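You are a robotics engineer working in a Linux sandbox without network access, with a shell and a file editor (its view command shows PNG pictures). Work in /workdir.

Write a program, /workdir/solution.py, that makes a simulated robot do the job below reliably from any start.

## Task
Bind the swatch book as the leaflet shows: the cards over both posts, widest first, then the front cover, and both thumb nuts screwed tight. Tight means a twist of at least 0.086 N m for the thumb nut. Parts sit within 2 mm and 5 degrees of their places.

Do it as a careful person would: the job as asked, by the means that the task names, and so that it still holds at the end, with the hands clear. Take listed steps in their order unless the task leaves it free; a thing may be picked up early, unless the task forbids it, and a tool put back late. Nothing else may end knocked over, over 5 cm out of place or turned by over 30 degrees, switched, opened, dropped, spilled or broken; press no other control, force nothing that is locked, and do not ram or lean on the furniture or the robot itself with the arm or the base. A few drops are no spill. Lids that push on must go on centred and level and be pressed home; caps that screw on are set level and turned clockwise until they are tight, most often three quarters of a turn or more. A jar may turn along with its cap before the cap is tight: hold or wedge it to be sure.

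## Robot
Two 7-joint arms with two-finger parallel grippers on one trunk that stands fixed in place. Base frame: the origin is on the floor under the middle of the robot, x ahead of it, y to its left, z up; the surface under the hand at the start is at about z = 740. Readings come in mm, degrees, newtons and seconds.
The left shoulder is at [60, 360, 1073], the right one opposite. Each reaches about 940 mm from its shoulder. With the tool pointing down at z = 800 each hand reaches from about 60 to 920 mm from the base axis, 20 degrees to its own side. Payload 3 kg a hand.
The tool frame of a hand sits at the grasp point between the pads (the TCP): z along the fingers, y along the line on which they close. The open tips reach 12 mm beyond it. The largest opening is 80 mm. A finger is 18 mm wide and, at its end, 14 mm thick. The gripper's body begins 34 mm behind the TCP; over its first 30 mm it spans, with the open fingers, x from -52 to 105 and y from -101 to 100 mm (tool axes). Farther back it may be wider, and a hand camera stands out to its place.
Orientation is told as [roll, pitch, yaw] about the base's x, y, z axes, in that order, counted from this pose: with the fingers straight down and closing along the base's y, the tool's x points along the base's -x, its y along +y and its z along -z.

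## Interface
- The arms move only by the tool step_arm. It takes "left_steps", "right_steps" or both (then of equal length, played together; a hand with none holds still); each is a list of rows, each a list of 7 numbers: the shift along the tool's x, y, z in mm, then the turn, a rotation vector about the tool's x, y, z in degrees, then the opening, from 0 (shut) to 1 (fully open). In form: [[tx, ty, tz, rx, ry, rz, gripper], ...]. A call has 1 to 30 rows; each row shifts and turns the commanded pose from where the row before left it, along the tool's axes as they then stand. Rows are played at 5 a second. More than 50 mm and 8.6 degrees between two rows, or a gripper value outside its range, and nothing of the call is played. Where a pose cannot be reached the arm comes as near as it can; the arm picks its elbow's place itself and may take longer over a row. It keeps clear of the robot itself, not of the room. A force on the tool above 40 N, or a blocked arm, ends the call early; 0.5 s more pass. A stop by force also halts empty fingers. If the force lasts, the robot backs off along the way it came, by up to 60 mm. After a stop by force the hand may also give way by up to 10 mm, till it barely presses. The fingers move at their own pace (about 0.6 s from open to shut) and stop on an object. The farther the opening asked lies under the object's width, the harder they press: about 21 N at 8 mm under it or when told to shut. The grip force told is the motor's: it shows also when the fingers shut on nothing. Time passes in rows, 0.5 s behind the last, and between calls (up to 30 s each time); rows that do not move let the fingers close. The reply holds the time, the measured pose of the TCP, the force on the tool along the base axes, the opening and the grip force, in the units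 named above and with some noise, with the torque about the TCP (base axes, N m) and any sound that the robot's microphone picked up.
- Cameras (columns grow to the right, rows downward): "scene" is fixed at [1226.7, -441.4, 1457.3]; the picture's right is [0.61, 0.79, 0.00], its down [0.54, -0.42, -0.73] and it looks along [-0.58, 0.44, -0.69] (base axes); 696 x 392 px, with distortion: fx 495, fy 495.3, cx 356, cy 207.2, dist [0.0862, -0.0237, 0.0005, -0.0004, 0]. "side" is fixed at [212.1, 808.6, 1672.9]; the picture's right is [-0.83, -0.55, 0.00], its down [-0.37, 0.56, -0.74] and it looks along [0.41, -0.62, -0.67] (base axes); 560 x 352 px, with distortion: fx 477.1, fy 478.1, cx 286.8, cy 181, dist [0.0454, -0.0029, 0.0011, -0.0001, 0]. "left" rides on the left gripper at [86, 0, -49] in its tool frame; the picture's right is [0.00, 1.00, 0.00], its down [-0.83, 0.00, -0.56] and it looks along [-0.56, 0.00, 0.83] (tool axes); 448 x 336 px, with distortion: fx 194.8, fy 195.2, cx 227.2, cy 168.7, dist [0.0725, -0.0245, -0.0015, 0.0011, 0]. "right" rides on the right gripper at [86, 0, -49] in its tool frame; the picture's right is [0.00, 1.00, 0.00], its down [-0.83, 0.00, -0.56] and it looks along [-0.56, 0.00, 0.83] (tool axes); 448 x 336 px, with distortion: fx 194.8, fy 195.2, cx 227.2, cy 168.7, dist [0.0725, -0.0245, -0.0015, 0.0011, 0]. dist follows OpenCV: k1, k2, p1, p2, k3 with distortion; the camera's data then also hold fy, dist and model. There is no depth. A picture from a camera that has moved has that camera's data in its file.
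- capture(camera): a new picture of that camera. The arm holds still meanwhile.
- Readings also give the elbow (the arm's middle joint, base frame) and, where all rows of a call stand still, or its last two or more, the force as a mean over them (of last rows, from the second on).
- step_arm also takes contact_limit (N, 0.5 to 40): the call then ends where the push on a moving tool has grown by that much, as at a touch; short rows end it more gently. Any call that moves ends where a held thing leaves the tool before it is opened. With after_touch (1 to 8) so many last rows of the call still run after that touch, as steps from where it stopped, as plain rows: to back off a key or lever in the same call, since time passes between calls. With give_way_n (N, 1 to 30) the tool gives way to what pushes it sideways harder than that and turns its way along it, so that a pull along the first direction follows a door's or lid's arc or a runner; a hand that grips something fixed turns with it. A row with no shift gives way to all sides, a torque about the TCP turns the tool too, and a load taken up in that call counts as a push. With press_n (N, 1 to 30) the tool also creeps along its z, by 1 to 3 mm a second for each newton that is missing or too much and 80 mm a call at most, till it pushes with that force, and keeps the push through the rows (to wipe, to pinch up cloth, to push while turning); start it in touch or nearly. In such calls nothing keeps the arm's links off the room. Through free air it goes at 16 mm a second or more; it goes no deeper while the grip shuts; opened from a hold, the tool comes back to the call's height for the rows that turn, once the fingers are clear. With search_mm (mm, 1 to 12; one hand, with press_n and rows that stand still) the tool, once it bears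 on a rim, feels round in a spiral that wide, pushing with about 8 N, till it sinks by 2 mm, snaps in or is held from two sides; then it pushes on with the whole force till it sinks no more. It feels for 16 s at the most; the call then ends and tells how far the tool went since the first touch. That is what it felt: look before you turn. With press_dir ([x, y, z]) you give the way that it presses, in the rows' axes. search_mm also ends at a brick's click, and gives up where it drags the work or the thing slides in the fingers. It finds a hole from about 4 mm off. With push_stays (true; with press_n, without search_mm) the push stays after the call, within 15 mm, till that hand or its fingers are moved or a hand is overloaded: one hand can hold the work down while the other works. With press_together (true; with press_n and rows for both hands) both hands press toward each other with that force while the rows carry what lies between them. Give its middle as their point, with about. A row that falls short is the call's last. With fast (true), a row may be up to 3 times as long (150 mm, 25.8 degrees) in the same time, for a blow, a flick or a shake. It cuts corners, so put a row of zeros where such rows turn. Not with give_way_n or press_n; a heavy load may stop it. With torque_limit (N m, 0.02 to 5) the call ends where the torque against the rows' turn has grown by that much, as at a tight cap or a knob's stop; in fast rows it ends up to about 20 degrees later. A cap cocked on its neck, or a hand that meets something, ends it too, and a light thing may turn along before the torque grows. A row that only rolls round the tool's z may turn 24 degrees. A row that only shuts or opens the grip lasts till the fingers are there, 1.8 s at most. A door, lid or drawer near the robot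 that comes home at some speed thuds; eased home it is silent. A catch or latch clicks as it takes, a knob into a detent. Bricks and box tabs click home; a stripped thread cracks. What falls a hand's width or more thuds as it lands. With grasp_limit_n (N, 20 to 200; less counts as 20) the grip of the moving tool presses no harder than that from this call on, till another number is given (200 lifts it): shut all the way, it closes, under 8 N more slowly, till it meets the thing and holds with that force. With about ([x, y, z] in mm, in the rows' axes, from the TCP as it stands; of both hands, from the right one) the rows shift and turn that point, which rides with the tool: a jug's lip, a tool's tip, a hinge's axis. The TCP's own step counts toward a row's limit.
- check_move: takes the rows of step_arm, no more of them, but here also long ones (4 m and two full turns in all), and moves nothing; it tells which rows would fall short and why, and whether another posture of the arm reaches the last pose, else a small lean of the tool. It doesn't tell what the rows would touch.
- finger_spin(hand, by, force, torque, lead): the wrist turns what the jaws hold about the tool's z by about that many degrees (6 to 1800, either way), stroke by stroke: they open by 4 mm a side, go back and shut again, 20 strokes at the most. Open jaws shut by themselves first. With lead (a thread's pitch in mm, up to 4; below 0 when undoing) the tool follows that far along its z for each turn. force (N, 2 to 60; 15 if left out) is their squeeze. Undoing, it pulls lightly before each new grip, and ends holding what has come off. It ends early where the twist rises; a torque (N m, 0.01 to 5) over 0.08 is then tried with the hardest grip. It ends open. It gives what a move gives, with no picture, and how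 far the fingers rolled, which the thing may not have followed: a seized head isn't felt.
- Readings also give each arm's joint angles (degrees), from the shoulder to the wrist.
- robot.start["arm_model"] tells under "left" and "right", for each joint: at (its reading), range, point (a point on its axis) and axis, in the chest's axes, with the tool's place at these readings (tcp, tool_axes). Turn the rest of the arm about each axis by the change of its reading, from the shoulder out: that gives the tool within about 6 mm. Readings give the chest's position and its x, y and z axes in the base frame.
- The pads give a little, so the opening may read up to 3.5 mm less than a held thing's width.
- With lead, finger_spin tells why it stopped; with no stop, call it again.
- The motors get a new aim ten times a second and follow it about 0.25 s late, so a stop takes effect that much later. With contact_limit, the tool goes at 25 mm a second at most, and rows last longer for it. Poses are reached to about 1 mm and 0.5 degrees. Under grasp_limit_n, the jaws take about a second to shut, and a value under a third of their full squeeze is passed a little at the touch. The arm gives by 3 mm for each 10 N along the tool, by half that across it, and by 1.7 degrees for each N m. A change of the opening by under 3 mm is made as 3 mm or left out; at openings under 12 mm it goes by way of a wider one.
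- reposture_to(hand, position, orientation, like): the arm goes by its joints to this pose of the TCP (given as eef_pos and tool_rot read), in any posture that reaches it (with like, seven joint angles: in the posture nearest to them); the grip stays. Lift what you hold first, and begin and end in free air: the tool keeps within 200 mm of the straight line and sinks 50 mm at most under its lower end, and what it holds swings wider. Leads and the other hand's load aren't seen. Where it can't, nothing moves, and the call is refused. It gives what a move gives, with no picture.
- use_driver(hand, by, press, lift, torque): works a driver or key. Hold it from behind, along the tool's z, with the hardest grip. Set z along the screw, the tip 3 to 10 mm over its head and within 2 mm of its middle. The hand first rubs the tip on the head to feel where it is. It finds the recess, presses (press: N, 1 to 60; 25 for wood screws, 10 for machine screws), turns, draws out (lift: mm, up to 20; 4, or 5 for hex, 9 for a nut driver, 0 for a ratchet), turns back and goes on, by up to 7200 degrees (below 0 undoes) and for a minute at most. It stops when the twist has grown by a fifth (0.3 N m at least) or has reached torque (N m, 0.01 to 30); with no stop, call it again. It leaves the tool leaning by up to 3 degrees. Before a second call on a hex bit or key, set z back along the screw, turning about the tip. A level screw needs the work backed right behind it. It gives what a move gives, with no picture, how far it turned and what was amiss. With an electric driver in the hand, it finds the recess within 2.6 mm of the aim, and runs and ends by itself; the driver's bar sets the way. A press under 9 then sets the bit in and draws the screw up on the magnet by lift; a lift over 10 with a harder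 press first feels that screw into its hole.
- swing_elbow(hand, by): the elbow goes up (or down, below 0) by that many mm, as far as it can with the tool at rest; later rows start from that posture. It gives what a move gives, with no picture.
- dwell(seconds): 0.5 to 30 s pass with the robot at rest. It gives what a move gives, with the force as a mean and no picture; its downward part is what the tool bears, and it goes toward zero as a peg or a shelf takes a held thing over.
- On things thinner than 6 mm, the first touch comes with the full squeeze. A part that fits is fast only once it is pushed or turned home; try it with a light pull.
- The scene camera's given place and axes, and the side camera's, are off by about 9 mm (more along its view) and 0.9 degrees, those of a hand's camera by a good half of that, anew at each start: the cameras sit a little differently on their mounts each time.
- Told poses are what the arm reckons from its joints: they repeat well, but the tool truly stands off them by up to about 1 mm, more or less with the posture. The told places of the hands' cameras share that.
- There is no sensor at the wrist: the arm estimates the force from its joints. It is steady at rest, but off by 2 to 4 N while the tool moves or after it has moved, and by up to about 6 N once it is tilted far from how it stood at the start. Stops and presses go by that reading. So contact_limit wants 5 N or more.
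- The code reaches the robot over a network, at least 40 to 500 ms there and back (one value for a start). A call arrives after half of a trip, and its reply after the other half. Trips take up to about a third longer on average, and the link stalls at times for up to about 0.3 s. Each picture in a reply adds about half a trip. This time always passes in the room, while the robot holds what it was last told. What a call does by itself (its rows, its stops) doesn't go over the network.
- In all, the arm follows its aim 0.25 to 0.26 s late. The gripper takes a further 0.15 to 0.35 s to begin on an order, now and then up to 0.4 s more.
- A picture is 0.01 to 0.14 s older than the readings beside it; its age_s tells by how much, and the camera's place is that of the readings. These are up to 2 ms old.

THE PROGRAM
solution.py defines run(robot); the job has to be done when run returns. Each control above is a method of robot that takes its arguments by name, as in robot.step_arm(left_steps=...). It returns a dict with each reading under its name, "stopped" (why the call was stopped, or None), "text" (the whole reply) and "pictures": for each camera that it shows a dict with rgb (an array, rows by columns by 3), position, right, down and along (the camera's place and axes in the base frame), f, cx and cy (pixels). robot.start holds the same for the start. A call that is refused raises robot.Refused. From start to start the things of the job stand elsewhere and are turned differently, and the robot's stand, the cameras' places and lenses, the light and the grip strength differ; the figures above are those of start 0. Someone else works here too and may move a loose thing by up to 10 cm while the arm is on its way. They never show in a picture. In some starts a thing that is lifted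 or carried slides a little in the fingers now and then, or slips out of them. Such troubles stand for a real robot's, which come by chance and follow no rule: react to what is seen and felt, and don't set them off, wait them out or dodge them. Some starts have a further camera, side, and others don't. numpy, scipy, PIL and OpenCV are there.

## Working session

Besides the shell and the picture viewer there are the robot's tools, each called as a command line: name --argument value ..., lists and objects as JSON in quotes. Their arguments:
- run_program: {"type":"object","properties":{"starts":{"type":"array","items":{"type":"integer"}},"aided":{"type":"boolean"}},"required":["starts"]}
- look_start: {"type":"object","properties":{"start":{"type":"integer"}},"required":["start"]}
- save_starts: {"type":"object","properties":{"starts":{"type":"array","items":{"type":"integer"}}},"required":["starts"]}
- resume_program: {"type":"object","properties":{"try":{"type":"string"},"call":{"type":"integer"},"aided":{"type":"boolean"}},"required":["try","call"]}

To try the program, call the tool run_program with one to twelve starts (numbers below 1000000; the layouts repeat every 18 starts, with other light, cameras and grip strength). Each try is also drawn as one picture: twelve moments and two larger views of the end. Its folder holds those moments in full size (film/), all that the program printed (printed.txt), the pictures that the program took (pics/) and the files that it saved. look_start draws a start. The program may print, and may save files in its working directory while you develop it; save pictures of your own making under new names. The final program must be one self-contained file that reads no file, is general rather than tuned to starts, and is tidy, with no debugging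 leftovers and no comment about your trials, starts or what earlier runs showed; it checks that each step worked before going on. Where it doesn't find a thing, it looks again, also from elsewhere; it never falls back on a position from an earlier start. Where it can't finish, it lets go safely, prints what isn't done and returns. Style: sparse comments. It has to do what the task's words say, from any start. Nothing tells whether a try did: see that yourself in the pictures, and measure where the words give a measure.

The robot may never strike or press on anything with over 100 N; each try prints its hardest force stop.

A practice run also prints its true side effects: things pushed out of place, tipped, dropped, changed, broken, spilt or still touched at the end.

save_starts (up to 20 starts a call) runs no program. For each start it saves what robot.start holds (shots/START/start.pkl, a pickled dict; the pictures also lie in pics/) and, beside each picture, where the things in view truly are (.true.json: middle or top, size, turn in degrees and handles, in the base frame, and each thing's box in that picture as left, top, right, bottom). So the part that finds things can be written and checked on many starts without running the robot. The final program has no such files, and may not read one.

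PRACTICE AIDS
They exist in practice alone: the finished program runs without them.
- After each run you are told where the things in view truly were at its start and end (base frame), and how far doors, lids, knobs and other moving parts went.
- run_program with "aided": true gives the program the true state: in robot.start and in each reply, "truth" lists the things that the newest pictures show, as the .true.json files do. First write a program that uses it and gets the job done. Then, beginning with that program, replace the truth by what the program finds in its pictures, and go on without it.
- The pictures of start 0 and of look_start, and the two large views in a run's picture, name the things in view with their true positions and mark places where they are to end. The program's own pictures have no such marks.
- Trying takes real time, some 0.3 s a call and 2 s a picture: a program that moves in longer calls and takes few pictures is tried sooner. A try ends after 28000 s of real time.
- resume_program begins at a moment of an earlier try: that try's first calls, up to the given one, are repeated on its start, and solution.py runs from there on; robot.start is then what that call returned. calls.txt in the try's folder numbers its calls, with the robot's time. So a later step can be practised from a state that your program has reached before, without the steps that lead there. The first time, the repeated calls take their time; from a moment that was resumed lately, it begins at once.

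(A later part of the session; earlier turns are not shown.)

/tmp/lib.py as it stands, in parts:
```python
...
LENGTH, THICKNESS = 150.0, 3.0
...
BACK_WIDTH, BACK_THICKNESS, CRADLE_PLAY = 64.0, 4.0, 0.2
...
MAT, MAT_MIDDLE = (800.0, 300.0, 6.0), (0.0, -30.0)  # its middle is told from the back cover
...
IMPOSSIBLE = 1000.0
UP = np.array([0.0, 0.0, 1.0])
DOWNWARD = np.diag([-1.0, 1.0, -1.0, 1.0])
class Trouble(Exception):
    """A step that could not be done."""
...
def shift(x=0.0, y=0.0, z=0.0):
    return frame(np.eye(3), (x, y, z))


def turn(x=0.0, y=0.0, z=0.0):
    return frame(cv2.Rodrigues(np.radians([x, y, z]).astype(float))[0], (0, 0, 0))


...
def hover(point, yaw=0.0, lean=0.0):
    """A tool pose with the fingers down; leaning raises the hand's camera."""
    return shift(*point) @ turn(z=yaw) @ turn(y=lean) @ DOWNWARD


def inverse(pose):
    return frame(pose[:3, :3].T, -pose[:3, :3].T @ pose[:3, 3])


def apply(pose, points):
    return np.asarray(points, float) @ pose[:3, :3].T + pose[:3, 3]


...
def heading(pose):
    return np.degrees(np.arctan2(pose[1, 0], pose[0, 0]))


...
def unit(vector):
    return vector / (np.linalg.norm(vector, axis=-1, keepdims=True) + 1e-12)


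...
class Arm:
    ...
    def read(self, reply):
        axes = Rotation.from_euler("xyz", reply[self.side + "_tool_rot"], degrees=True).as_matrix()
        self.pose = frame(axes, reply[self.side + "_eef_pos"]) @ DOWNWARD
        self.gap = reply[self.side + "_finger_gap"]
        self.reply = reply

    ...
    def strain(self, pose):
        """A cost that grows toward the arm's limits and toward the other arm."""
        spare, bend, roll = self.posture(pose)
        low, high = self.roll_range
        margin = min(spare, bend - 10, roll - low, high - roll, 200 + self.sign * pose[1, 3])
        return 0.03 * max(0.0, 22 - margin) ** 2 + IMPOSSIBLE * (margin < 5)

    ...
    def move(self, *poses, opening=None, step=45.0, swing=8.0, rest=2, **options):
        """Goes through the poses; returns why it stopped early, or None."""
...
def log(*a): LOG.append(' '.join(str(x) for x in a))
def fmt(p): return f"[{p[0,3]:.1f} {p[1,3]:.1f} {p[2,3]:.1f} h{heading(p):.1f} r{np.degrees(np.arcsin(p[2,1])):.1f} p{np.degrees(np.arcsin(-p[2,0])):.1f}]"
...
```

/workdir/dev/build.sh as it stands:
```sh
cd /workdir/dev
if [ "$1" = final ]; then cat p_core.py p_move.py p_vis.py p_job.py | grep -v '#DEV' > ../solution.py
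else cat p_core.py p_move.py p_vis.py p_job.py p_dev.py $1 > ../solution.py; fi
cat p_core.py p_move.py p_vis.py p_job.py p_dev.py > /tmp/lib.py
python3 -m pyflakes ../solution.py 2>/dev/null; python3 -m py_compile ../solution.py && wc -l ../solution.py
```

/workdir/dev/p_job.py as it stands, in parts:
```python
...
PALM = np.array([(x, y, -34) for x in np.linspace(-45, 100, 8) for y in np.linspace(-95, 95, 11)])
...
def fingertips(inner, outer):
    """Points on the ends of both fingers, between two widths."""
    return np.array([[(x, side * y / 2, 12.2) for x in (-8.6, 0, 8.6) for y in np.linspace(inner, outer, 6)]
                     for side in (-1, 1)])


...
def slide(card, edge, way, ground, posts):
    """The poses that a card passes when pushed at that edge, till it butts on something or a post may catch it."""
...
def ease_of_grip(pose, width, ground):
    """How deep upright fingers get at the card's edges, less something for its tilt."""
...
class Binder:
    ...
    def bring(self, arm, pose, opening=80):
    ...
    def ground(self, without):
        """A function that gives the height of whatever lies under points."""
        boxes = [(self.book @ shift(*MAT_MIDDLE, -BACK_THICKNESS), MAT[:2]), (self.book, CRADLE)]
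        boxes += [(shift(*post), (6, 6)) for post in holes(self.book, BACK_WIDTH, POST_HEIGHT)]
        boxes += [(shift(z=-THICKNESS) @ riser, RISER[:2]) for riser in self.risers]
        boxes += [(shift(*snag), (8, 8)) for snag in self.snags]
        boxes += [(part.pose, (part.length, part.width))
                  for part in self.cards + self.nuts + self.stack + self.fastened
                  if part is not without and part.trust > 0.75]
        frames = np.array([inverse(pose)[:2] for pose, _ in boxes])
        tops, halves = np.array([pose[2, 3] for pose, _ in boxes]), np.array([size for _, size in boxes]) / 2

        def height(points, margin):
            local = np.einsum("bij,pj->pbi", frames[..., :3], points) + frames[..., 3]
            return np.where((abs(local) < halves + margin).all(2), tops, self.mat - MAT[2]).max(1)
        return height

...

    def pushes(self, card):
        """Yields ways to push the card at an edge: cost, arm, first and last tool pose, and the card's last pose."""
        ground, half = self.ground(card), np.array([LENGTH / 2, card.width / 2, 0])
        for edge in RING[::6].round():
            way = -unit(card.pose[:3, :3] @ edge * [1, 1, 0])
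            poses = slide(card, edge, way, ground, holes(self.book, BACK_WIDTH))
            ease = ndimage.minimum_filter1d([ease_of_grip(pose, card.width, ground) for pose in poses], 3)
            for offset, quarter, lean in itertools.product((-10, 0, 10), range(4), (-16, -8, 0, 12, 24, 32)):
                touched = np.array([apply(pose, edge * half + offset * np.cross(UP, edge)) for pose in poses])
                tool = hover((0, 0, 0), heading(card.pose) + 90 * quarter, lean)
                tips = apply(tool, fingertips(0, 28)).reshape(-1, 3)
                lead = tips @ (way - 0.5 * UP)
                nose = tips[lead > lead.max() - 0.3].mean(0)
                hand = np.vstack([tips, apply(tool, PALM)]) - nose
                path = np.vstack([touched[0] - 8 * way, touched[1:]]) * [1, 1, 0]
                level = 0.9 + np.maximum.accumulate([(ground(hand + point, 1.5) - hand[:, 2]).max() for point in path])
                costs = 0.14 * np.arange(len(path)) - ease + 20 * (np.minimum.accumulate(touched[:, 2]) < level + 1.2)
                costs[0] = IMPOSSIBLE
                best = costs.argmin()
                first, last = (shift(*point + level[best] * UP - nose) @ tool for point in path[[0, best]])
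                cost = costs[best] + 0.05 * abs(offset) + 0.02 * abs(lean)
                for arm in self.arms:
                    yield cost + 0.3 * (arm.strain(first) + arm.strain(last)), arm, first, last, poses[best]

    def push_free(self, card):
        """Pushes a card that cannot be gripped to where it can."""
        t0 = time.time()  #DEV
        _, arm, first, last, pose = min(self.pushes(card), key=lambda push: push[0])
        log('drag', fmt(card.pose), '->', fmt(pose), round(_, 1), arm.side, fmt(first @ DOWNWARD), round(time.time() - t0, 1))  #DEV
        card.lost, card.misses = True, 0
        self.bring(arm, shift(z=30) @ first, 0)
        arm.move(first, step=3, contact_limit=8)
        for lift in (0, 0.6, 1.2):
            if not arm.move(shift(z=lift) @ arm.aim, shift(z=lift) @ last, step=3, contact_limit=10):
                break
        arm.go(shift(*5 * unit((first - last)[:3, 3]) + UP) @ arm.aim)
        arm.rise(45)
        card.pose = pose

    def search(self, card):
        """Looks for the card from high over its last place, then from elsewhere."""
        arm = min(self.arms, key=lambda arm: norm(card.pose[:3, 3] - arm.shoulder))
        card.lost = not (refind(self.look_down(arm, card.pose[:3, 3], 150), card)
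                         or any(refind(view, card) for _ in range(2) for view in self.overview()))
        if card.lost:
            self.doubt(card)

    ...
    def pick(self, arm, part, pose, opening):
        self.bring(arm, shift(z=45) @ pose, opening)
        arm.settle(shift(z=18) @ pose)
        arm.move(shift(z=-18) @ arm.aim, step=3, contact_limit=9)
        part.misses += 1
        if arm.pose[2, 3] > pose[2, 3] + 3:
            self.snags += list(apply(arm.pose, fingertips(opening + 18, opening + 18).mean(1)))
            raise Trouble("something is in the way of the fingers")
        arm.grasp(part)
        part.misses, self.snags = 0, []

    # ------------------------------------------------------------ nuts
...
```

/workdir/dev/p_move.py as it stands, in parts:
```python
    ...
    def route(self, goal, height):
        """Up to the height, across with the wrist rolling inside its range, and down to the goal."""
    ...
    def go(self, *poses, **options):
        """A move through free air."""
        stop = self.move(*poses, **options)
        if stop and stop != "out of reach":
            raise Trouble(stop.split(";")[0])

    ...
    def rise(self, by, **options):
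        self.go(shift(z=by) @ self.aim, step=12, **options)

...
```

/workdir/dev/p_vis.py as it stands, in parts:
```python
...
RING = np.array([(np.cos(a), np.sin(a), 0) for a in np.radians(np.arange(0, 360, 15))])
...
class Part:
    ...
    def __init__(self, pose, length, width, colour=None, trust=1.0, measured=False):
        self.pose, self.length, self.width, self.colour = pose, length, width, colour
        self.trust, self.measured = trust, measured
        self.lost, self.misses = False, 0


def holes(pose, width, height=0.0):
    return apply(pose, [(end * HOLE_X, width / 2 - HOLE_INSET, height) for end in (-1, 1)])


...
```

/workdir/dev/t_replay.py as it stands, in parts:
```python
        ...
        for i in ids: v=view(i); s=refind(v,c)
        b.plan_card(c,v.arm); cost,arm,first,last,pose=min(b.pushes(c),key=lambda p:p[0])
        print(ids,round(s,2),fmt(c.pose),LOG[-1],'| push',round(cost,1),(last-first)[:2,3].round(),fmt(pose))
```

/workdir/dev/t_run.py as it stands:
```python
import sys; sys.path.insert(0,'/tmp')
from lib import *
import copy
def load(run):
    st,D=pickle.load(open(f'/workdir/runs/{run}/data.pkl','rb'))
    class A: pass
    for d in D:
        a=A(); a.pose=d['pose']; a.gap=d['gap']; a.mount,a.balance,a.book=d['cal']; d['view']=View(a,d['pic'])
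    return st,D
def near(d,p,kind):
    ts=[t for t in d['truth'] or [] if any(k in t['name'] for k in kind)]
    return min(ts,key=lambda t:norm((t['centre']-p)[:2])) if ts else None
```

```bash
cd /workdir/dev; python3 - <<'E'
def rep(p,a,b):
    s=open(p).read(); assert s.count(a)==1,(p,a); open(p,'w').write(s.replace(a,b))
rep('p_job.py','''        """A function that gives the height of whatever lies under points."""''','''        """A function that gives the height of whatever lies under points; what is as long as wide is round."""''')
rep('p_job.py','''            local = np.einsum("bij,pj->pbi", frames[..., :3], points) + frames[..., 3]
            return np.where((abs(local) < halves + margin).all(2), tops, self.mat - MAT[2]).max(1)
''','''            local = abs(np.einsum("bij,pj->pbi", frames[..., :3], points) + frames[..., 3]) / (halves + margin)
            inside = np.where(halves[:, 0] == halves[:, 1], (local ** 2).sum(2), local.max(2)) < 1
            return np.where(inside, tops, self.mat - MAT[2]).max(1)
''')
s=open('p_job.py').read()
old=s[s.index('    def pushes('):s.index('    def search(')]
new='''    def pushes(self, card):
        """Yields ways to push the card: cost, arm, which edge, first and last tool pose, and the card's last pose.

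        The more it has been pushed already, the more are longer pushes and other edges preferred.
        """
        ground, half = self.ground(card), np.array([LENGTH / 2, card.width / 2, 0])
        for side, edge in enumerate(RING[::6].round()):
            way = -unit(card.pose[:3, :3] @ edge * [1, 1, 0])
            poses = slide(card, edge, way, ground, holes(self.book, BACK_WIDTH))
            ease = ndimage.minimum_filter1d([ease_of_grip(pose, card.width, ground) for pose in poses], 3)
            off_middle = abs(apply(inverse(self.book), [pose[:3, 3] for pose in poses])[:, :2] - MAT_MIDDLE)
            effort = (max(-0.1, 0.14 - 0.08 * len(card.pushed)) * np.arange(len(poses)) + card.pushed.count(side)
                      + 0.2 * np.maximum(0, off_middle - np.divide(MAT[:2], 2) + 20).sum(1))
            for offset, quarter, lean in itertools.product((-10, 0, 10), range(4), (-16, -8, 0, 12, 24, 32)):
                touched = np.array([apply(pose, edge * half + offset * np.cross(UP, edge)) for pose in poses])
                tool = hover((0, 0, 0), heading(card.pose) + 90 * quarter, lean)
                tips = apply(tool, fingertips(0, 28)).reshape(-1, 3)
                lead = tips @ (way - 0.5 * UP)
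                nose = tips[lead > lead.max() - 0.3].mean(0)
                hand = np.vstack([tips, apply(tool, PALM)]) - nose
                path = np.vstack([touched[0] - 8 * way, touched[1:]]) * [1, 1, 0]
                level = 0.9 + np.maximum.accumulate([(ground(hand + point, 1.5) - hand[:, 2]).max() for point in path])
                costs = effort - ease + 20 * (np.minimum.accumulate(touched[:, 2]) < level + 1.2)
                costs[0] = IMPOSSIBLE
                best = costs.argmin()
                first, last = (shift(*point + level[best] * UP - nose) @ tool for point in path[[0, best]])
                cost = costs[best] + 0.05 * abs(offset) + 0.02 * abs(lean)
                for arm in self.arms:
                    yield cost + 0.3 * (arm.strain(first) + arm.strain(last)), arm, side, first, last, poses[best]

    def push_free(self, card):
        """Pushes a card that cannot be gripped to where it can."""
        t0 = time.time()  #DEV
        _, arm, side, first, last, pose = min(self.pushes(card), key=lambda push: push[0])
        log('drag', side, fmt(card.pose), '->', fmt(pose), round(_, 1), arm.side, fmt(first @ DOWNWARD), round(time.time() - t0, 1))  #DEV
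        card.lost, card.misses = True, 0
        card.pushed.append(side)
        self.bring(arm, shift(z=30) @ first, 0)
        arm.move(first, step=3, contact_limit=8)
        for lift in (0, 0.6, 1.2):
            if not arm.move(shift(z=lift) @ arm.aim, shift(z=lift) @ last, step=3, contact_limit=10):
                break
        arm.go(shift(*5 * unit((first - last)[:3, 3]) + UP) @ arm.aim)
        arm.rise(45)
        card.pose = pose

'''
open('p_job.py','w').write(s.replace(old,new))
rep('p_job.py',"        part.misses, self.snags = 0, []\n","        part.misses, part.pushed, self.snags = 0, [], []\n")
rep('p_vis.py',"        self.lost, self.misses = False, 0\n","        self.lost, self.misses, self.pushed = False, 0, []\n")
E
cat > p_fault3.py <<'E'
_rng = np.random.default_rng(int(time.time())); _drops = {}
def _truth(arm, w):
    T = arm.robot.capture(camera='scene').get('truth', []) + arm.robot.capture(camera=arm.side).get('truth', [])
    t = [t for t in T if abs(t['size'][1] - w) < 1.5 and t['size'][0] == 150]
    return [(x['centre'], x['yaw'], x['tilt']) for x in t[:1]], sorted({tuple(x['centre']) for x in T if 'nut' in x['name']})
_thread = Binder.thread_card
def thread_card(self, arm):
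    card = arm.load
    if _drops.get(card.width, 0) < 1:
        _drops[card.width] = 1
        nuts = _truth(arm, card.width)[1] or [n.top for n in self.nuts]
        for _ in range(200):
            n = nuts[_rng.integers(len(nuts))]
            pose = shift(n[0], n[1], 793) @ turn(z=_rng.uniform(-180, 180)) @ shift(_rng.uniform(-45, 45), _rng.uniform(-1, 1) * (card.width / 2 + 3))
            if arm.strain(pose @ arm.hold) < 5: break
        arm.go(*arm.route(pose @ arm.hold, arm.aim[2, 3])); arm.move(opening=card.width + 14, rest=4); arm.rise(20); arm.move(opening=card.width - 8, rest=3)
        raise Trouble(f'INJECTED {card.width} {_truth(arm, card.width)}')
    return _thread(self, arm)
Binder.thread_card = thread_card
_drag = Binder.push_free
def drag(self, card):
    _drag(self, card)
    arm = min(self.arms, key=lambda a: a.pose[2, 3]); log('DRAGGED', _truth(arm, card.width))
Binder.push_free = drag
def fasten_nut(self, end): pass
Binder.fasten_nut = fasten_nut
print = lambda *a: log('PRINT', *a) if not a[0].startswith('Setback') else None
E
sh build.sh p_fault3.py; sed -i 's/cost,arm,first,last,pose=min(b.pushes(c),key=lambda p:p\[0\])/cost,arm,side,first,last,pose=min(b.pushes(c),key=lambda p:p[0]); c.pushed.append(side)/' t_replay.py; python3 t_replay.py 2>&1 | sed 's/np.float64//; s/plan.*|//' | cut -c1-200
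```

```text
1448 ../solution.py
(148, 150) 0.95 [697.5 -46.6 756.9 h63.9 r28.5 p-0.4]  push -4.6 [-20.  10.] [683.1 -39.6 759.8 h63.9 r0.0 p8.3]
(158, 161) 0.95 [701.0 -34.2 757.1 h67.2 r28.4 p-0.3]  push -5.2 [11. 26.] [708.7 -15.8 758.2 h67.2 r4.0 p2.9]
(202, 204) 0.96 [704.1 -24.1 756.0 h70.2 r25.6 p-0.6]  push -5.9 [ -37. -102.] [670.2 -118.1 755.7 h70.2 r0.0 p-5.1]
(254, 256) 0.95 [708.2 -11.3 755.4 h74.0 r22.7 p-0.5]  push -7.0 [ -32. -112.] [678.5 -115.2 755.9 h74.0 r-0.0 p-5.3]
(305, 307) 0.94 [708.2 -11.2 755.3 h74.1 r22.7 p-0.6]  push -6.0 [ -32. -112.] [678.6 -115.0 755.9 h74.1 r-0.0 p-5.3]
(328, 330) 0.95 [708.7 -7.2 755.1 h74.7 r22.4 p-0.5]  push -5.3 [10. 35.] [716.1 19.8 757.0 h74.7 r2.4 p2.6]
(338, 341) 0.97 [712.7 4.8 754.2 h75.9 r20.8 p0.5]  push -4.9 [-23.   6.] [697.2 8.8 755.9 h75.9 r0.0 p5.3]
(344,) 0.94 [714.1 6.0 754.6 h76.3 r20.1 p-0.5]  push -3.9 [ 5. 20.] [716.9 17.7 757.0 h76.3 r0.0 p3.3]
(353, 355) 0.97 [712.7 4.9 754.3 h75.8 r20.9 p0.5]  push -3.9 [-23.   6.] [697.2 8.9 755.9 h75.8 r0.0 p5.3]
(358,) 0.96 [714.0 6.0 754.6 h76.3 r20.0 p-0.5]  push -5.1 [ 27. 113.] [739.5 111.0 757.2 h76.3 r-3.0 p-5.5]
(383, 386) 0.98 [716.1 15.5 754.4 h77.5 r12.4 p2.0]  push -2.9 [-23.   5.] [700.5 19.0 755.4 h77.5 r0.0 p4.9]
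(389,) 0.99 [715.3 15.6 754.3 h77.1 r12.7 p2.0]  push -2.5 [ -3. -12.] [714.4 11.7 757.2 h77.1 r5.2 p1.9]
(399, 401) 0.99 [710.8 14.5 754.4 h77.4 r5.4 p4.1]  push -1.8 [-19.   4.] [699.1 17.2 755.4 h77.4 r-0.0 p4.9]
```

```bash
cd /workdir; cat dev/build.sh; cat dev/p_fault3.py; wc dev/p_*.py; cat dev/p_job.py
```

```text
cd /workdir/dev
if [ "$1" = final ]; then cat p_core.py p_move.py p_vis.py p_job.py | grep -v '#DEV' > ../solution.py
else cat p_core.py p_move.py p_vis.py p_job.py p_dev.py $1 > ../solution.py; fi
cat p_core.py p_move.py p_vis.py p_job.py p_dev.py > /tmp/lib.py
python3 -m pyflakes ../solution.py 2>/dev/null; python3 -m py_compile ../solution.py && wc -l ../solution.py
_rng = np.random.default_rng(int(time.time())); _drops = {}
def _truth(arm, w):
    T = arm.robot.capture(camera='scene').get('truth', []) + arm.robot.capture(camera=arm.side).get('truth', [])
    t = [t for t in T if abs(t['size'][1] - w) < 1.5 and t['size'][0] == 150]
    return [(x['centre'], x['yaw'], x['tilt']) for x in t[:1]], sorted({tuple(x['centre']) for x in T if 'nut' in x['name']})
_thread = Binder.thread_card
def thread_card(self, arm):
    card = arm.load
    if _drops.get(card.width, 0) < 1:
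        _drops[card.width] = 1
        nuts = _truth(arm, card.width)[1] or [n.top for n in self.nuts]
        for _ in range(200):
            n = nuts[_rng.integers(len(nuts))]
            pose = shift(n[0], n[1], 793) @ turn(z=_rng.uniform(-180, 180)) @ shift(_rng.uniform(-45, 45), _rng.uniform(-1, 1) * (card.width / 2 + 3))
            if arm.strain(pose @ arm.hold) < 5: break
        arm.go(*arm.route(pose @ arm.hold, arm.aim[2, 3])); arm.move(opening=card.width + 14, rest=4); arm.rise(20); arm.move(opening=card.width - 8, rest=3)
        raise Trouble(f'INJECTED {card.width} {_truth(arm, card.width)}')
    return _thread(self, arm)
Binder.thread_card = thread_card
_drag = Binder.push_free
def drag(self, card):
    _drag(self, card)
    arm = min(self.arms, key=lambda a: a.pose[2, 3]); log('DRAGGED', _truth(arm, card.width))
Binder.push_free = drag
def fasten_nut(self, end): pass
Binder.fasten_nut = fasten_nut
print = lambda *a: log('PRINT', *a) if not a[0].startswith('Setback') else None
  183   851  6874 dev/p_core.py
   18   115  1261 dev/p_dev.py
   33   239  1937 dev/p_fault.py
   32   226  1933 dev/p_fault2.py
   27   174  1521 dev/p_fault3.py
  689  4237 35902 dev/p_job.py
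   81   424  3819 dev/p_move.py
   19   194  1284 dev/p_plan.py
   90   699  5893 dev/p_truthrun.py
  450  2817 22005 dev/p_vis.py
 1622  9976 82429 total


# ---------------------------------------------------------------- grips

PALM = np.array([(x, y, -34) for x in np.linspace(-45, 100, 8) for y in np.linspace(-95, 95, 11)])
GRID = np.array([(u, v, 0) for u in np.linspace(-1, 1, 30) for v in np.linspace(-1, 1, 21)])
TURNING_LEAN = -16.0


def tip_depth(lean):
    return 12.2 * np.cos(np.radians(lean)) + 8.6 * abs(np.sin(np.radians(lean)))


@functools.lru_cache
def fingertips(inner, outer):
    """Points on the ends of both fingers, between two widths."""
    return np.array([[(x, side * y / 2, 12.2) for x in (-8.6, 0, 8.6) for y in np.linspace(inner, outer, 6)]
                     for side in (-1, 1)])


def card_hold(flip, lean, along, roll, bite):
    """The tool in a card's frame, for a grip across its long edges."""
    return turn(x=roll) @ turn(z=flip) @ hover((along, 0, tip_depth(lean) - bite), 0, lean)


def nut_hold(yaw, lean=TURNING_LEAN):
    """The tool relative to the top of a nut."""
    return hover((0, 0, tip_depth(lean) - 10 - 3 * np.cos(np.radians(lean))), yaw, lean) @ shift(z=-3)


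def around(arm, top, angle):
    """The tool at a nut, turned by the angle from the way that the arm points."""
    return shift(*top) @ nut_hold(arm.bearing(top) + angle)


def headroom(tool, ground):
    """How far a hand that is open round a nut must rise from that pose to be clear."""
    tips, palm = apply(tool, fingertips(NUT_WIDTH, NUT_WIDTH + 40)).reshape(-1, 3), apply(tool, PALM)
    return max(0.0, (ground(tips, 1.5) + 0.5 - tips[:, 2]).max(), (ground(palm, 8) + 2 - palm[:, 2]).max())


def righting(nut, tool):
    """The cost and the lean at which a nut, gripped with the tool so turned, comes nearest to upright."""
    axis = nut.axis @ tool[:3, :3]
    return min((0.4 * np.degrees(np.arccos(np.clip(hover(UP, 0, lean)[2, :3] @ axis, -1, 1))) + 0.2 * abs(lean), lean)
               for lean in range(-16, 49, 8))


def resting(pose, width, ground):
    """How a card would lie on the ground under that pose."""
    points = GRID * [LENGTH / 2, width / 2, 0]
    plane = np.c_[points[:, :2], np.ones(len(points))]
    along, across, height = linprog(UP, -plane, -ground(apply(pose, points), 0), bounds=(None, None)).x
    roll, pitch = np.degrees(np.arcsin(np.clip([across, -along], -0.9, 0.9)))
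    return shift(*pose[:2, 3], height + THICKNESS) @ turn(z=heading(pose)) @ turn(y=pitch) @ turn(x=roll)


def slide(card, edge, way, ground, posts):
    """The poses that a card passes when pushed at that edge, till it butts on something or a post may catch it."""
    front = GRID[GRID @ edge == -1] * [LENGTH / 2, card.width / 2, 0] - THICKNESS * UP
    poses = [resting(card.pose, card.width, ground)]
    while len(poses) < 28:
        ahead = apply(poses[-1], front) + 4 * way
        to_post = min(norm((hole - post)[:2]) for hole in holes(poses[-1], card.width) for post in posts)
        if (edge[0] and to_post < 10) or (ground(ahead, 0) > ahead[:, 2] + 2).any():
            break
        poses.append(resting(shift(*4 * way) @ poses[-1], card.width, ground))
    return poses


def ease_of_grip(pose, width, ground):
    """How deep upright fingers get at the card's edges, less something for its tilt."""
    depths = []
    for along in (-30, 0, 30):
        there = pose @ shift(along)
        tips = apply(hover(there[:3, 3], heading(pose)), fingertips(width, width + 42)).reshape(-1, 3)
        depths.append(there[2, 3] - width / 2 * abs(pose[2, 1]) - ground(tips, 2).max())
    return min(max(depths), 6) - 0.1 * tilt(pose)


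def cheapest(options, further_cost):
    """Of (cost, option) pairs, the one whose cost is least with the further cost added."""
    best = (np.inf, None)
    for cost, option in sorted(options, key=lambda entry: entry[0]):
        if cost >= best[0]:
            break
        cost += further_cost(option)
        if cost < best[0]:
            best = (cost, option)
    return best


# ---------------------------------------------------------------- the job

VANTAGES = (((676, 190, 250), 0), ((600, 70, 200), 15), ((700, 300, 190), 15), ((560, 250, 300), 5))


class Binder:
    def __init__(self, robot):
        self.robot, self.arms = robot, [Arm(robot, side) for side in ("left", "right")]
        self.vantages = itertools.cycle(VANTAGES)
        self.mat = TABLE + MAT[2]
        self.book = None
        self.cards, self.nuts, self.risers = [], [], []
        self.stack, self.fastened, self.snags = [], [], []

    def bring(self, arm, pose, opening=80):
        for each in self.arms:
            if each is not arm or arm.elbow_swing() > 100:
                each.park()
        pose = arm.within_reach(pose, 6)
        arm.go(*arm.route(pose, self.mat + 60), opening=opening)
        if norm((arm.pose - pose)[:3, 3]) > 2 or norm(turn_of(inverse(pose) @ arm.pose)) > 0.8:
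            arm.aim = arm.pose
            arm.go(pose)

    def look_from(self, arm, pose, opening=80):
        self.bring(arm, pose, opening)
        return arm.look()

    def look_down(self, arm, point, height):
        yaw = arm.bearing(point)
        return self.look_from(arm, hover((*point[:2], self.mat + height), yaw, 12))

    def ground(self, without):
        """A function that gives the height of whatever lies under points; what is as long as wide is round."""
        boxes = [(self.book @ shift(*MAT_MIDDLE, -BACK_THICKNESS), MAT[:2]), (self.book, CRADLE)]
        boxes += [(shift(*post), (6, 6)) for post in holes(self.book, BACK_WIDTH, POST_HEIGHT)]
        boxes += [(shift(z=-THICKNESS) @ riser, RISER[:2]) for riser in self.risers]
        boxes += [(shift(*snag), (8, 8)) for snag in self.snags]
        boxes += [(part.pose, (part.length, part.width))
                  for part in self.cards + self.nuts + self.stack + self.fastened
                  if part is not without and part.trust > 0.75]
        frames = np.array([inverse(pose)[:2] for pose, _ in boxes])
        tops, halves = np.array([pose[2, 3] for pose, _ in boxes]), np.array([size for _, size in boxes]) / 2

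        def height(points, margin):
            local = abs(np.einsum("bij,pj->pbi", frames[..., :3], points) + frames[..., 3]) / (halves + margin)
            inside = np.where(halves[:, 0] == halves[:, 1], (local ** 2).sum(2), local.max(2)) < 1
            return np.where(inside, tops, self.mat - MAT[2]).max(1)
        return height

    def let_go(self):
        """Sets down whatever is held and lifts the hands."""
        for arm in self.arms:
            part = arm.load
            if part:
                if arm.holds(part):
                    drop = (arm.pose @ inverse(arm.hold))[2, 3] - self.mat
                    arm.move(shift(z=-drop) @ arm.aim, step=2, contact_limit=6)
                arm.release()
            if arm.pose[2, 3] < self.mat + 70:
                arm.move(shift(z=self.mat + 80 - arm.pose[2, 3]) @ arm.aim, step=12)
            if part:
                part.pose = shift(*part.pose[:2, 3], self.mat + NUT_HEIGHT) @ turn(z=heading(part.pose))
                part.lost = True

    # ------------------------------------------------------------ finding things

    def overview(self):
        (x, y, height), lean = next(self.vantages)
        return [self.look_from(arm, hover((x, y * arm.sign, TABLE + height), 0, lean)) for arm in self.arms]

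    def find_book(self):
        views = self.overview()
        found = [spot_back_cover(view, self.mat + BACK_THICKNESS) for view in views]
        found = [pose for pose in found if pose is not None]
        if not found:
            raise Trouble("the back cover was not found")
        for arm in reversed(self.arms):
            self.measure_book(arm, found[0][:3, 3])
        self.mat = self.book[2, 3] - BACK_THICKNESS
        self.take_stock(views)
        self.risers = [card.pose for card in self.cards if card.trust > 0.75]

    def measure_book(self, arm, middle):
        """Looks at the back cover from several sides, which also tells how the hand's camera sits and sees colour."""
        sightings, book = [], None
        for y, height, yaw, lean in ((0, 75, -70, -5), (0, 100, 0, 0), (20, 75, 80, 25), (20, 52, 95, 25)):
            view = self.look_from(arm, hover(middle + [0, y * arm.sign, height], yaw * arm.sign, lean))
            pose = spot_back_cover(view, middle[2])
            if pose is not None:
                book = pose if book is None or pose[:3, 0] @ book[:3, 0] > 0 else pose @ turn(z=180)
                sightings.append(back_cover_edges(view, book))
        book, share = calibrate(arm, sightings, book) if len(sightings) >= 3 else (None, 0)
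        log('calibrated', arm.side, len(sightings), round(share, 2), book is not None and fmt(book), (inverse(arm.told_mount) @ arm.mount)[:3, 3])  #DEV
        if share < 0.8:
            arm.mount = arm.told_mount
            raise Trouble("the back cover could not be measured")
        view = sightings[-1][0]
        mat = np.median(view.colours_at(apply(book, rim(BACK_WIDTH, 30))), 0)
        arm.balance = arm.balance * mat.mean() / mat
        self.book = arm.book = with_holes_ahead(view, book, BACK_WIDTH, POST_HEIGHT * 0.7)
        self.stack = [Part(self.book, LENGTH, BACK_WIDTH, face_colour(view, book, BACK_WIDTH))]

    def take_stock(self, views):
        cards, nuts = [], []
        for view in views:
            centre = np.r_[view.tool[:2, 3], self.mat]
            cards += spot_cards(view, centre + UP * (RISER[2] + THICKNESS), 340)
            nuts += self.loose_nuts(view, centre + UP * NUT_HEIGHT, 340)
        self.note(self.cards, [card for card in cards if apart(card.pose, self.book) > 25], 22)
        self.note(self.nuts, nuts, 14)
        log('stock', [(fmt(c.pose), round(c.width), round(float(c.trust), 2)) for c in self.cards + self.nuts])  #DEV

    def note(self, known, seen, spacing):
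        for part in sorted(seen, key=lambda part: -part.trust):
            if near_mat(self.book, part.pose) and all(apart(part.pose, other.pose) > spacing for other in known):
                known.append(part)

    def loose_nuts(self, view, centre, half, least=0.45):
        eye = view.camera[:3, 3]
        return [nut for nut in spot_nuts(view, centre, half, least)
                if all(norm(np.cross(unit(nut.top - eye), other.top - eye)) > 10 for other in self.fastened)]

    def side_views(self, arm, top):
        above = np.r_[top[:2], max(top[2] + 26, self.mat + 56)]
        return [self.look_from(arm, around(arm, above, angle), 60) for angle in (-42, 42)]

    def follow_book(self, arm):
        """Looks at the top of the stack; if it has moved with the mat, takes all places anew and says so."""
        before = self.over_posts(arm, self.stack[-1].width, (len(self.stack) - 1) * THICKNESS)
        top = Part(before, LENGTH, self.stack[-1].width, self.stack[-1].colour, measured=True)
        view = self.look_down(arm, before[:3, 3], 130)
        if not refind(view, top):
            raise Trouble("the book was lost from sight")
        level = shift(*top.pose[:2, 3], before[2, 3]) @ turn(z=heading(top.pose))
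        now = fit_card(view, level, top.width, (10, 10, 0.02, 0.02, 0.02, 10, 0.02))[0]
        turned = (heading(now) - heading(before) + 90) % 180 - 90
        log('book', apart(now, before), turned)  #DEV
        if apart(now, before) + abs(turned) < 3:
            return False
        moved = shift(*now[:2, 3]) @ turn(z=turned) @ shift(*-before[:2, 3])
        self.book = moved @ self.book
        for each in self.arms:
            each.book = moved @ each.book
        for part in self.cards + self.nuts + self.stack + self.fastened:
            part.pose = moved @ part.pose
        self.risers = [moved @ riser for riser in self.risers]
        return True

    # ------------------------------------------------------------ cards

    def over_posts(self, arm, width, height, tip=0.0, pitch=0.0):
        return (arm.book @ shift(0, BACK_WIDTH / 2 - HOLE_INSET, height) @ turn(tip, pitch)
                @ shift(y=HOLE_INSET - width / 2))

    def threaded(self, arm, card, height):
        """Whether both holes are round their posts, and no higher than that."""
        off = holes(card.pose, card.width) - holes(arm.book, BACK_WIDTH, height)
        log('threaded?', off.round(1).tolist())  #DEV
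        return np.linalg.norm(off[:, :2], axis=1).max() < 3 and off[:, 2].max() < 0

    def seated(self, arm, card):
        return self.threaded(arm, card, len(self.stack) * THICKNESS + 2.2)

    def free_risers(self, card):
        """Poses for the card on the risers that are free, with costs; those near the book come first."""
        return [(40 + 0.1 * apart(riser, self.book) + abs(tip), riser @ turn(z=flip) @ turn(x=tip))
                for riser in self.risers for flip in (0, 180) for tip in (0, -5, 5)
< truncated lines 305-441 >
...0.85 - 0.05 * tries else None
            if not card.lost:
                known = min(WIDTHS, key=lambda known: abs(known - card.width))
                card.width = known if abs(known - card.width) < 2.5 else card.width
                card.measured, card.trust = True, 1.1
        raise Trouble("it was not found within reach")

    def held_card(self, arm):
        """Measures how the card lies in the fingers; returns the view."""
        card, view = arm.load, arm.look()
        card.pose, share = fit_held_card(view, arm.hold, card.width)
        log('held', round(share, 2), fmt(card.pose), 'slid', fmt(arm.hold @ inverse(arm.pose) @ card.pose))  #DEV
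        if not arm.holds(card) or share < 0.6:
            raise Trouble("the card slipped")
        arm.hold = inverse(card.pose) @ arm.pose
        return view

    def card_route(self, arm, goal):
        """A way for the tool that keeps the held card above the posts."""
        lowest = apply(arm.pose @ inverse(arm.hold), rim(arm.load.width))[:, 2].min()
        return arm.route(goal, arm.aim[2, 3] + max(0.0, self.mat + 44 - lowest))

    def carry_card(self, arm, goal):
        """Near the posts it goes slowly and stops at a touch, since a card that droops would push the book along."""
        path = self.card_route(arm, goal)
        far = list(itertools.takewhile(lambda pose: apart(pose, goal) > 110, path))
        arm.go(*far, rest=0)
        arm.move(*path[len(far):], contact_limit=6)

    def thread_card(self, arm):
        """Lowers the held card over both posts; tells whether that worked."""
        card, offsets = arm.load, [(0, 0), (0, 0), (1.4, 0), (-1.4, 0), (0, 1.4), (0, -1.4)]
        for _ in range(10):
            cost, goal = self.best_goal(arm, card, arm.hold, self.destinations(arm, card))
            if cost > IMPOSSIBLE or apart(goal, arm.book) > 40 or not offsets:
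                return False
            goal = shift(*offsets[0]) @ goal @ arm.hold
            if apart(goal, arm.pose) > 15 or tilt(card.pose) > 9:
                self.carry_card(arm, shift(z=22) @ goal)
            else:
                offsets.pop(0)
                arm.settle(shift(z=11) @ goal)
                arm.move(shift(z=self.shortfall(card, goal) - 11) @ arm.aim, step=2, contact_limit=6)
                view = self.held_card(arm)
                if self.threaded(arm, card, POST_HEIGHT + 1.5):
                    if posts_show(view, arm.book):
                        return True
                    arm.rise(22)
                    return False
                arm.go(shift(z=22) @ goal, step=6)
            self.held_card(arm)
        return False

    def set_aside(self, arm):
        cost, goal = self.best_goal(arm, arm.load, arm.hold, self.free_risers(arm.load))
        if cost > IMPOSSIBLE:
            raise Trouble("there is no place for the card")
        goal = goal @ arm.hold
        arm.go(*self.card_route(arm, shift(z=25) @ goal))
        arm.move(shift(z=0.5) @ goal, step=3, contact_limit=6)
        arm.release()
        arm.rise(40)

    def bind_card(self, width):
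        for _ in range(4):
            card, (arm, pose, opening, bite) = self.reach_card(width)
            if not self.seated(arm, card):
                if bite < 1.2 + 4 * abs(card.pose[2, 1]) or card.misses > 1:
                    self.push_free(card)
                    continue
                self.pick(arm, card, pose, opening)
                arm.rise(max(self.mat + 47 - card.pose[2, 3], 14) + LENGTH / 2 * abs(card.pose[2, 0]))
                self.held_card(arm)
                if not self.thread_card(arm):
                    at_book = apart(card.pose, self.book) < 40
                    self.set_aside(arm)
                    if at_book:
                        self.follow_book(arm)
                    continue
                arm.release()
                arm.rise(35)
                card.pose = self.over_posts(arm, width, len(self.stack) * THICKNESS)
                if not (refind(arm.look(), card) and self.seated(arm, card)):
                    continue
            card.pose = self.over_posts(arm, width, len(self.stack) * THICKNESS)
            self.cards.remove(card)
            self.stack.append(card)
            return
        raise Trouble("it did not go over the posts")

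    def pick(self, arm, part, pose, opening):
        self.bring(arm, shift(z=45) @ pose, opening)
        arm.settle(shift(z=18) @ pose)
        arm.move(shift(z=-18) @ arm.aim, step=3, contact_limit=9)
        part.misses += 1
        if arm.pose[2, 3] > pose[2, 3] + 3:
            self.snags += list(apply(arm.pose, fingertips(opening + 18, opening + 18).mean(1)))
            raise Trouble("something is in the way of the fingers")
        arm.grasp(part)
        part.misses, part.pushed, self.snags = 0, [], []

    # ------------------------------------------------------------ nuts

    def plan_nut(self, nut, post, present=None):
        """The arm and the tool pose to grip the nut with, so that it can be set on the post or else righted."""
        ground = self.ground(nut)

        def further_cost(option):
            arm, hold = option
            lift = headroom(nut.pose @ hold, ground)
            cost = arm.strain(nut.pose @ hold) + 4 * lift + 20 * max(0.0, lift - 5) + 100 * abs(hold[:3, 1] @ nut.axis)
            if nut.tipped():
                return cost + righting(nut, hold)[0]
            seat = shift(*post + (NUT_HEIGHT - NUT_SINK) * UP) @ hold
            return cost + min(60.0, arm.strain(seat) + 10 * headroom(seat, ground))
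        options = [(0.02 * norm(post - arm.shoulder) + 0.03 * abs(yaw) + 0.1 * abs(lean - TURNING_LEAN)
                    + 15 * (arm is not present), (arm, nut_hold(arm.bearing(post) + yaw, lean)))
                   for arm in self.arms for yaw in range(-135, 136, 15) for lean in (TURNING_LEAN, -8, 0, 15, 28)]
        cost, (arm, hold) = cheapest(options, further_cost)
        log('plan nut', round(cost, 1), arm.side, fmt(hold @ DOWNWARD), round(headroom(nut.pose @ hold, ground), 1), nut.axis)  #DEV
        if cost > IMPOSSIBLE:
            return None, None
        return arm, shift(z=min(7.0, headroom(nut.pose @ hold, ground))) @ nut.pose @ hold

    def reach_nut(self, post):
        """Finds the loose nut nearest to the post and measures it; returns it with the arm and tool pose for it."""
        for _ in range(10):
            if not self.nuts:
                self.take_stock(self.overview())
                continue
            nut = min(self.nuts, key=lambda nut: norm(nut.top - post))
            self.nuts.remove(nut)
            arm = self.plan_nut(nut, post)[0]
            if arm is None:
                continue
            view, seen = self.look_down(arm, nut.top, 110), []
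            levels = [np.r_[nut.top[:2], self.mat + NUT_HEIGHT + step] for step in (0, 11, 22)]
            self.note(seen, [other for level in levels for other in self.loose_nuts(view, level, 120, 0.3)], 19)
            guess = min((other.top for other in seen), key=lambda top: norm(top - nut.top), default=nut.top)
            nut = find_nut(self.side_views(arm, guess), guess)
            if nut:
                self.nuts = [nut] + [other for other in self.nuts if apart(other.pose, nut.pose) > 19]
                chosen, pose = self.plan_nut(nut, post, arm)
                if chosen is arm:
                    return nut, arm, pose
        raise Trouble("no loose nut was found within reach")

    def right_nut(self, arm):
        """Sets the held nut down on the open mat, turned toward upright as far as the hand can lean."""
        nut, ground = arm.load, self.ground(arm.load)
        lean, middle = righting(nut, arm.pose)[1], apply(inverse(arm.hold), -NUT_HEIGHT / 2 * UP)
        goals = []
        for along, across, yaw in itertools.product((-70, -35, 0, 35, 70), (-100, -135), range(-135, 136, 15)):
            spot = np.r_[apply(self.book, (along, across, 0))[:2], self.mat + NUT_HEIGHT]
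            goal = hover(spot, arm.bearing(spot) + yaw, lean) @ shift(*-middle)
            lift = headroom(goal, ground)
            crowded = any(norm((other.top - spot)[:2]) < 55 for other in self.nuts if other is not nut)
            goals.append((arm.strain(goal) + 4 * lift + 0.02 * abs(yaw) + 50 * crowded, shift(z=lift) @ goal))
        goal = min(goals, key=lambda entry: entry[0])[1]
        log('right nut', nut.axis, lean, fmt(goal @ DOWNWARD), round(min(g[0] for g in goals), 1))  #DEV
        arm.go(*arm.route(shift(z=25) @ goal, self.mat + 75))
        arm.move(goal, step=3, contact_limit=8)
        arm.release()
        arm.rise(45)
        nut.pose, nut.axis = shift(*nut.top[:2], self.mat + NUT_HEIGHT), UP

    def held_nut(self, arm):
        """Measures how deep the nut sits in the fingers; returns its top."""
        guess, view = (arm.pose @ inverse(arm.hold))[:3, 3], arm.look()
        fit = best_of(fit_brass([view], guess + height * UP, NUT_SHAPE, (0.15, 0.15, 5)) for height in (0, -4, -8, 3))
        log('held nut', fit.top, round(fit.share, 2))  #DEV
        if not arm.holds(arm.load):
            raise Trouble("the nut slipped")
        if fit.share > 0.42:
            arm.hold = shift(z=guess[2] - fit.top[2]) @ arm.hold
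        return (arm.pose @ inverse(arm.hold))[:3, 3]

    def seat_nut(self, arm, height):
        """Feels for the post till the nut has sunk to that height, and lets go: a seated nut would lift the book."""
        for radius in (3, 5):
            if self.held_nut(arm)[2] > height + 2:
                arm.move(rest=3, press_n=5, search_mm=radius, press_dir=arm.downward())
                arm.aim = arm.pose
            else:
                break
        arm.release()
        arm.rise(25)

    def set_nut(self, turner, post):
        nut, arm, pose = self.reach_nut(post)
        if nut.caps(post):
            return
        seat = shift(*apply(arm.book @ inverse(turner.book), post) + (NUT_HEIGHT - NUT_SINK) * UP)
        self.pick(arm, nut, pose, NUT_WIDTH + 12)
        arm.rise(max(seat[2, 3] + 19 - nut.top[2], 5))
        if nut.tipped() or arm.strain(seat @ arm.hold) > IMPOSSIBLE:
            self.right_nut(arm)
            return
        arm.go(*arm.route(shift(z=19) @ seat @ arm.hold, arm.aim[2, 3]))
        self.held_nut(arm)
        arm.settle(shift(z=10) @ seat @ arm.hold)
        arm.move(shift(z=-10.5) @ arm.aim, step=1.5, contact_limit=6)
        self.seat_nut(arm, seat[2, 3])

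    def stroke(self, arm, top):
        """Grips the nut, turns it a quarter clockwise and goes back open; on a tight nut the pads slip."""
        arm.move(opening=NUT_WIDTH - 8, rest=4, grasp_limit_n=SQUEEZE)
        if not NUT_WIDTH - 3.5 < arm.gap < NUT_WIDTH + 3:
            arm.move(opening=NUT_WIDTH + 12, rest=3)
            raise Trouble("the nut is not between the fingers")
        lag = arm.pose - arm.aim
        arm.move(*(around(arm, top - UP, angle) for angle in np.linspace(37.5, -45, 12)), rest=0)
        arm.aim = shift(*np.clip(0.2 * (lag + arm.pose - arm.aim)[:2, 3], -0.25, 0.25)) @ arm.aim
        back = [arm.aim] * 3 + [around(arm, top, angle) for angle in (0, 45)]
        arm.move(*back, opening=NUT_WIDTH + 12, fast=True, swing=16, rest=0)

    def turn_nut(self, arm, top, lowest):
        """Screws the nut down toward the lowest height; tells whether it then withstands the testing twist."""
        self.bring(arm, shift(z=25) @ around(arm, top, 45), NUT_WIDTH + 12)
        arm.settle(around(arm, top, 45))
        needed, tight = max(3, int((top[2] - lowest) / PITCH * 4) + 6), False
        for _ in range(min(needed, 18)):
            top = np.r_[top[:2], max(lowest, top[2] - PITCH / 4)]
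            self.stroke(arm, top)
        for angle in (45, 30):  # the pads may slide off a corner of the knurl
            if needed <= 18 and not tight:
                arm.settle(around(arm, top, angle))
                tight = arm.meets_twist(TEST_TWIST)
        log('turned', needed, tight)  #DEV
        if tight:
            arm.settle(around(arm, top, 45))
            self.stroke(arm, top)
        arm.rise(25)
        return tight

    def fasten_nut(self, end):
        arm = min(self.arms, key=lambda arm: norm(holes(self.book, BACK_WIDTH)[end] - arm.shoulder))
        tight = False
        for _ in range(9):
            post = holes(arm.book, BACK_WIDTH, POST_HEIGHT)[end]
            seated, lowest = post[2] + NUT_HEIGHT - NUT_SINK, self.stack[-1].pose[2, 3] + NUT_HEIGHT
            views = self.side_views(arm, post + 4 * UP)
            nut = find_nut(views, post + 7 * UP)
            if nut is None or not nut.caps(post):
                self.note(self.nuts, [nut] if nut else [], 5)
                tip = fit_brass(views, post - UP, POST_SHAPE, (6, 6, 3))
                log('post', post, tip.top, round(tip.share, 2))  #DEV
                if nut is None and tip.share > 0.38 and norm(tip.top - post) < 4:
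                    self.set_nut(arm, np.r_[tip.top[:2], post[2]])
                elif not self.follow_book(arm):
                    self.set_nut(arm, post)
            elif nut.top[2] > seated + 2.4:
                self.pick(arm, nut, around(arm, nut.top, 0), NUT_WIDTH + 12)
                self.seat_nut(arm, seated)
            elif tight and nut.top[2] < lowest + 1.6:
                self.nuts = [other for other in self.nuts if apart(other.pose, nut.pose) > 19]
                self.fastened.append(nut)
                return
            else:
                tight = self.turn_nut(arm, nut.top + np.clip(post - nut.top, -0.4, 0.4) * [1, 1, 0], lowest)
        raise Trouble("the nut did not get tight")

    # ------------------------------------------------------------ the whole

    def attempt(self, name, step, *details):
        """Tries a step several times; tells whether it worked."""
        for _ in range(12):
            try:
                log('==', step.__name__, details)  #DEV
                step(*details)
                return True
            except (Trouble, self.robot.Refused, ValueError) as trouble:
                log('TROUBLE', trouble)  #DEV
                print(f"Setback with {name}: {trouble}.")
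                self.let_go()
        return False

    def bind(self):
        steps = [("finding the back cover", self.find_book)]
        steps += [(f"the {width} mm card", self.bind_card, width) for width in WIDTHS[:-1]]
        steps += [("the front cover", self.bind_card, WIDTHS[-1]),
                  ("the first thumb nut", self.fasten_nut, 0), ("the second thumb nut", self.fasten_nut, 1)]
        while steps and self.attempt(*steps[0]):
            steps.pop(0)
        for arm in self.arms:
            self.attempt(f"parking the {arm.side} arm", arm.park)
        print(f"Not done: {', '.join(name for name, *_ in steps)}." if steps else "The swatch book is bound.")


def run(robot):
    try: return Binder(robot).bind()  #DEV
    finally: dump(robot)  #DEV
    Binder(robot).bind()
```

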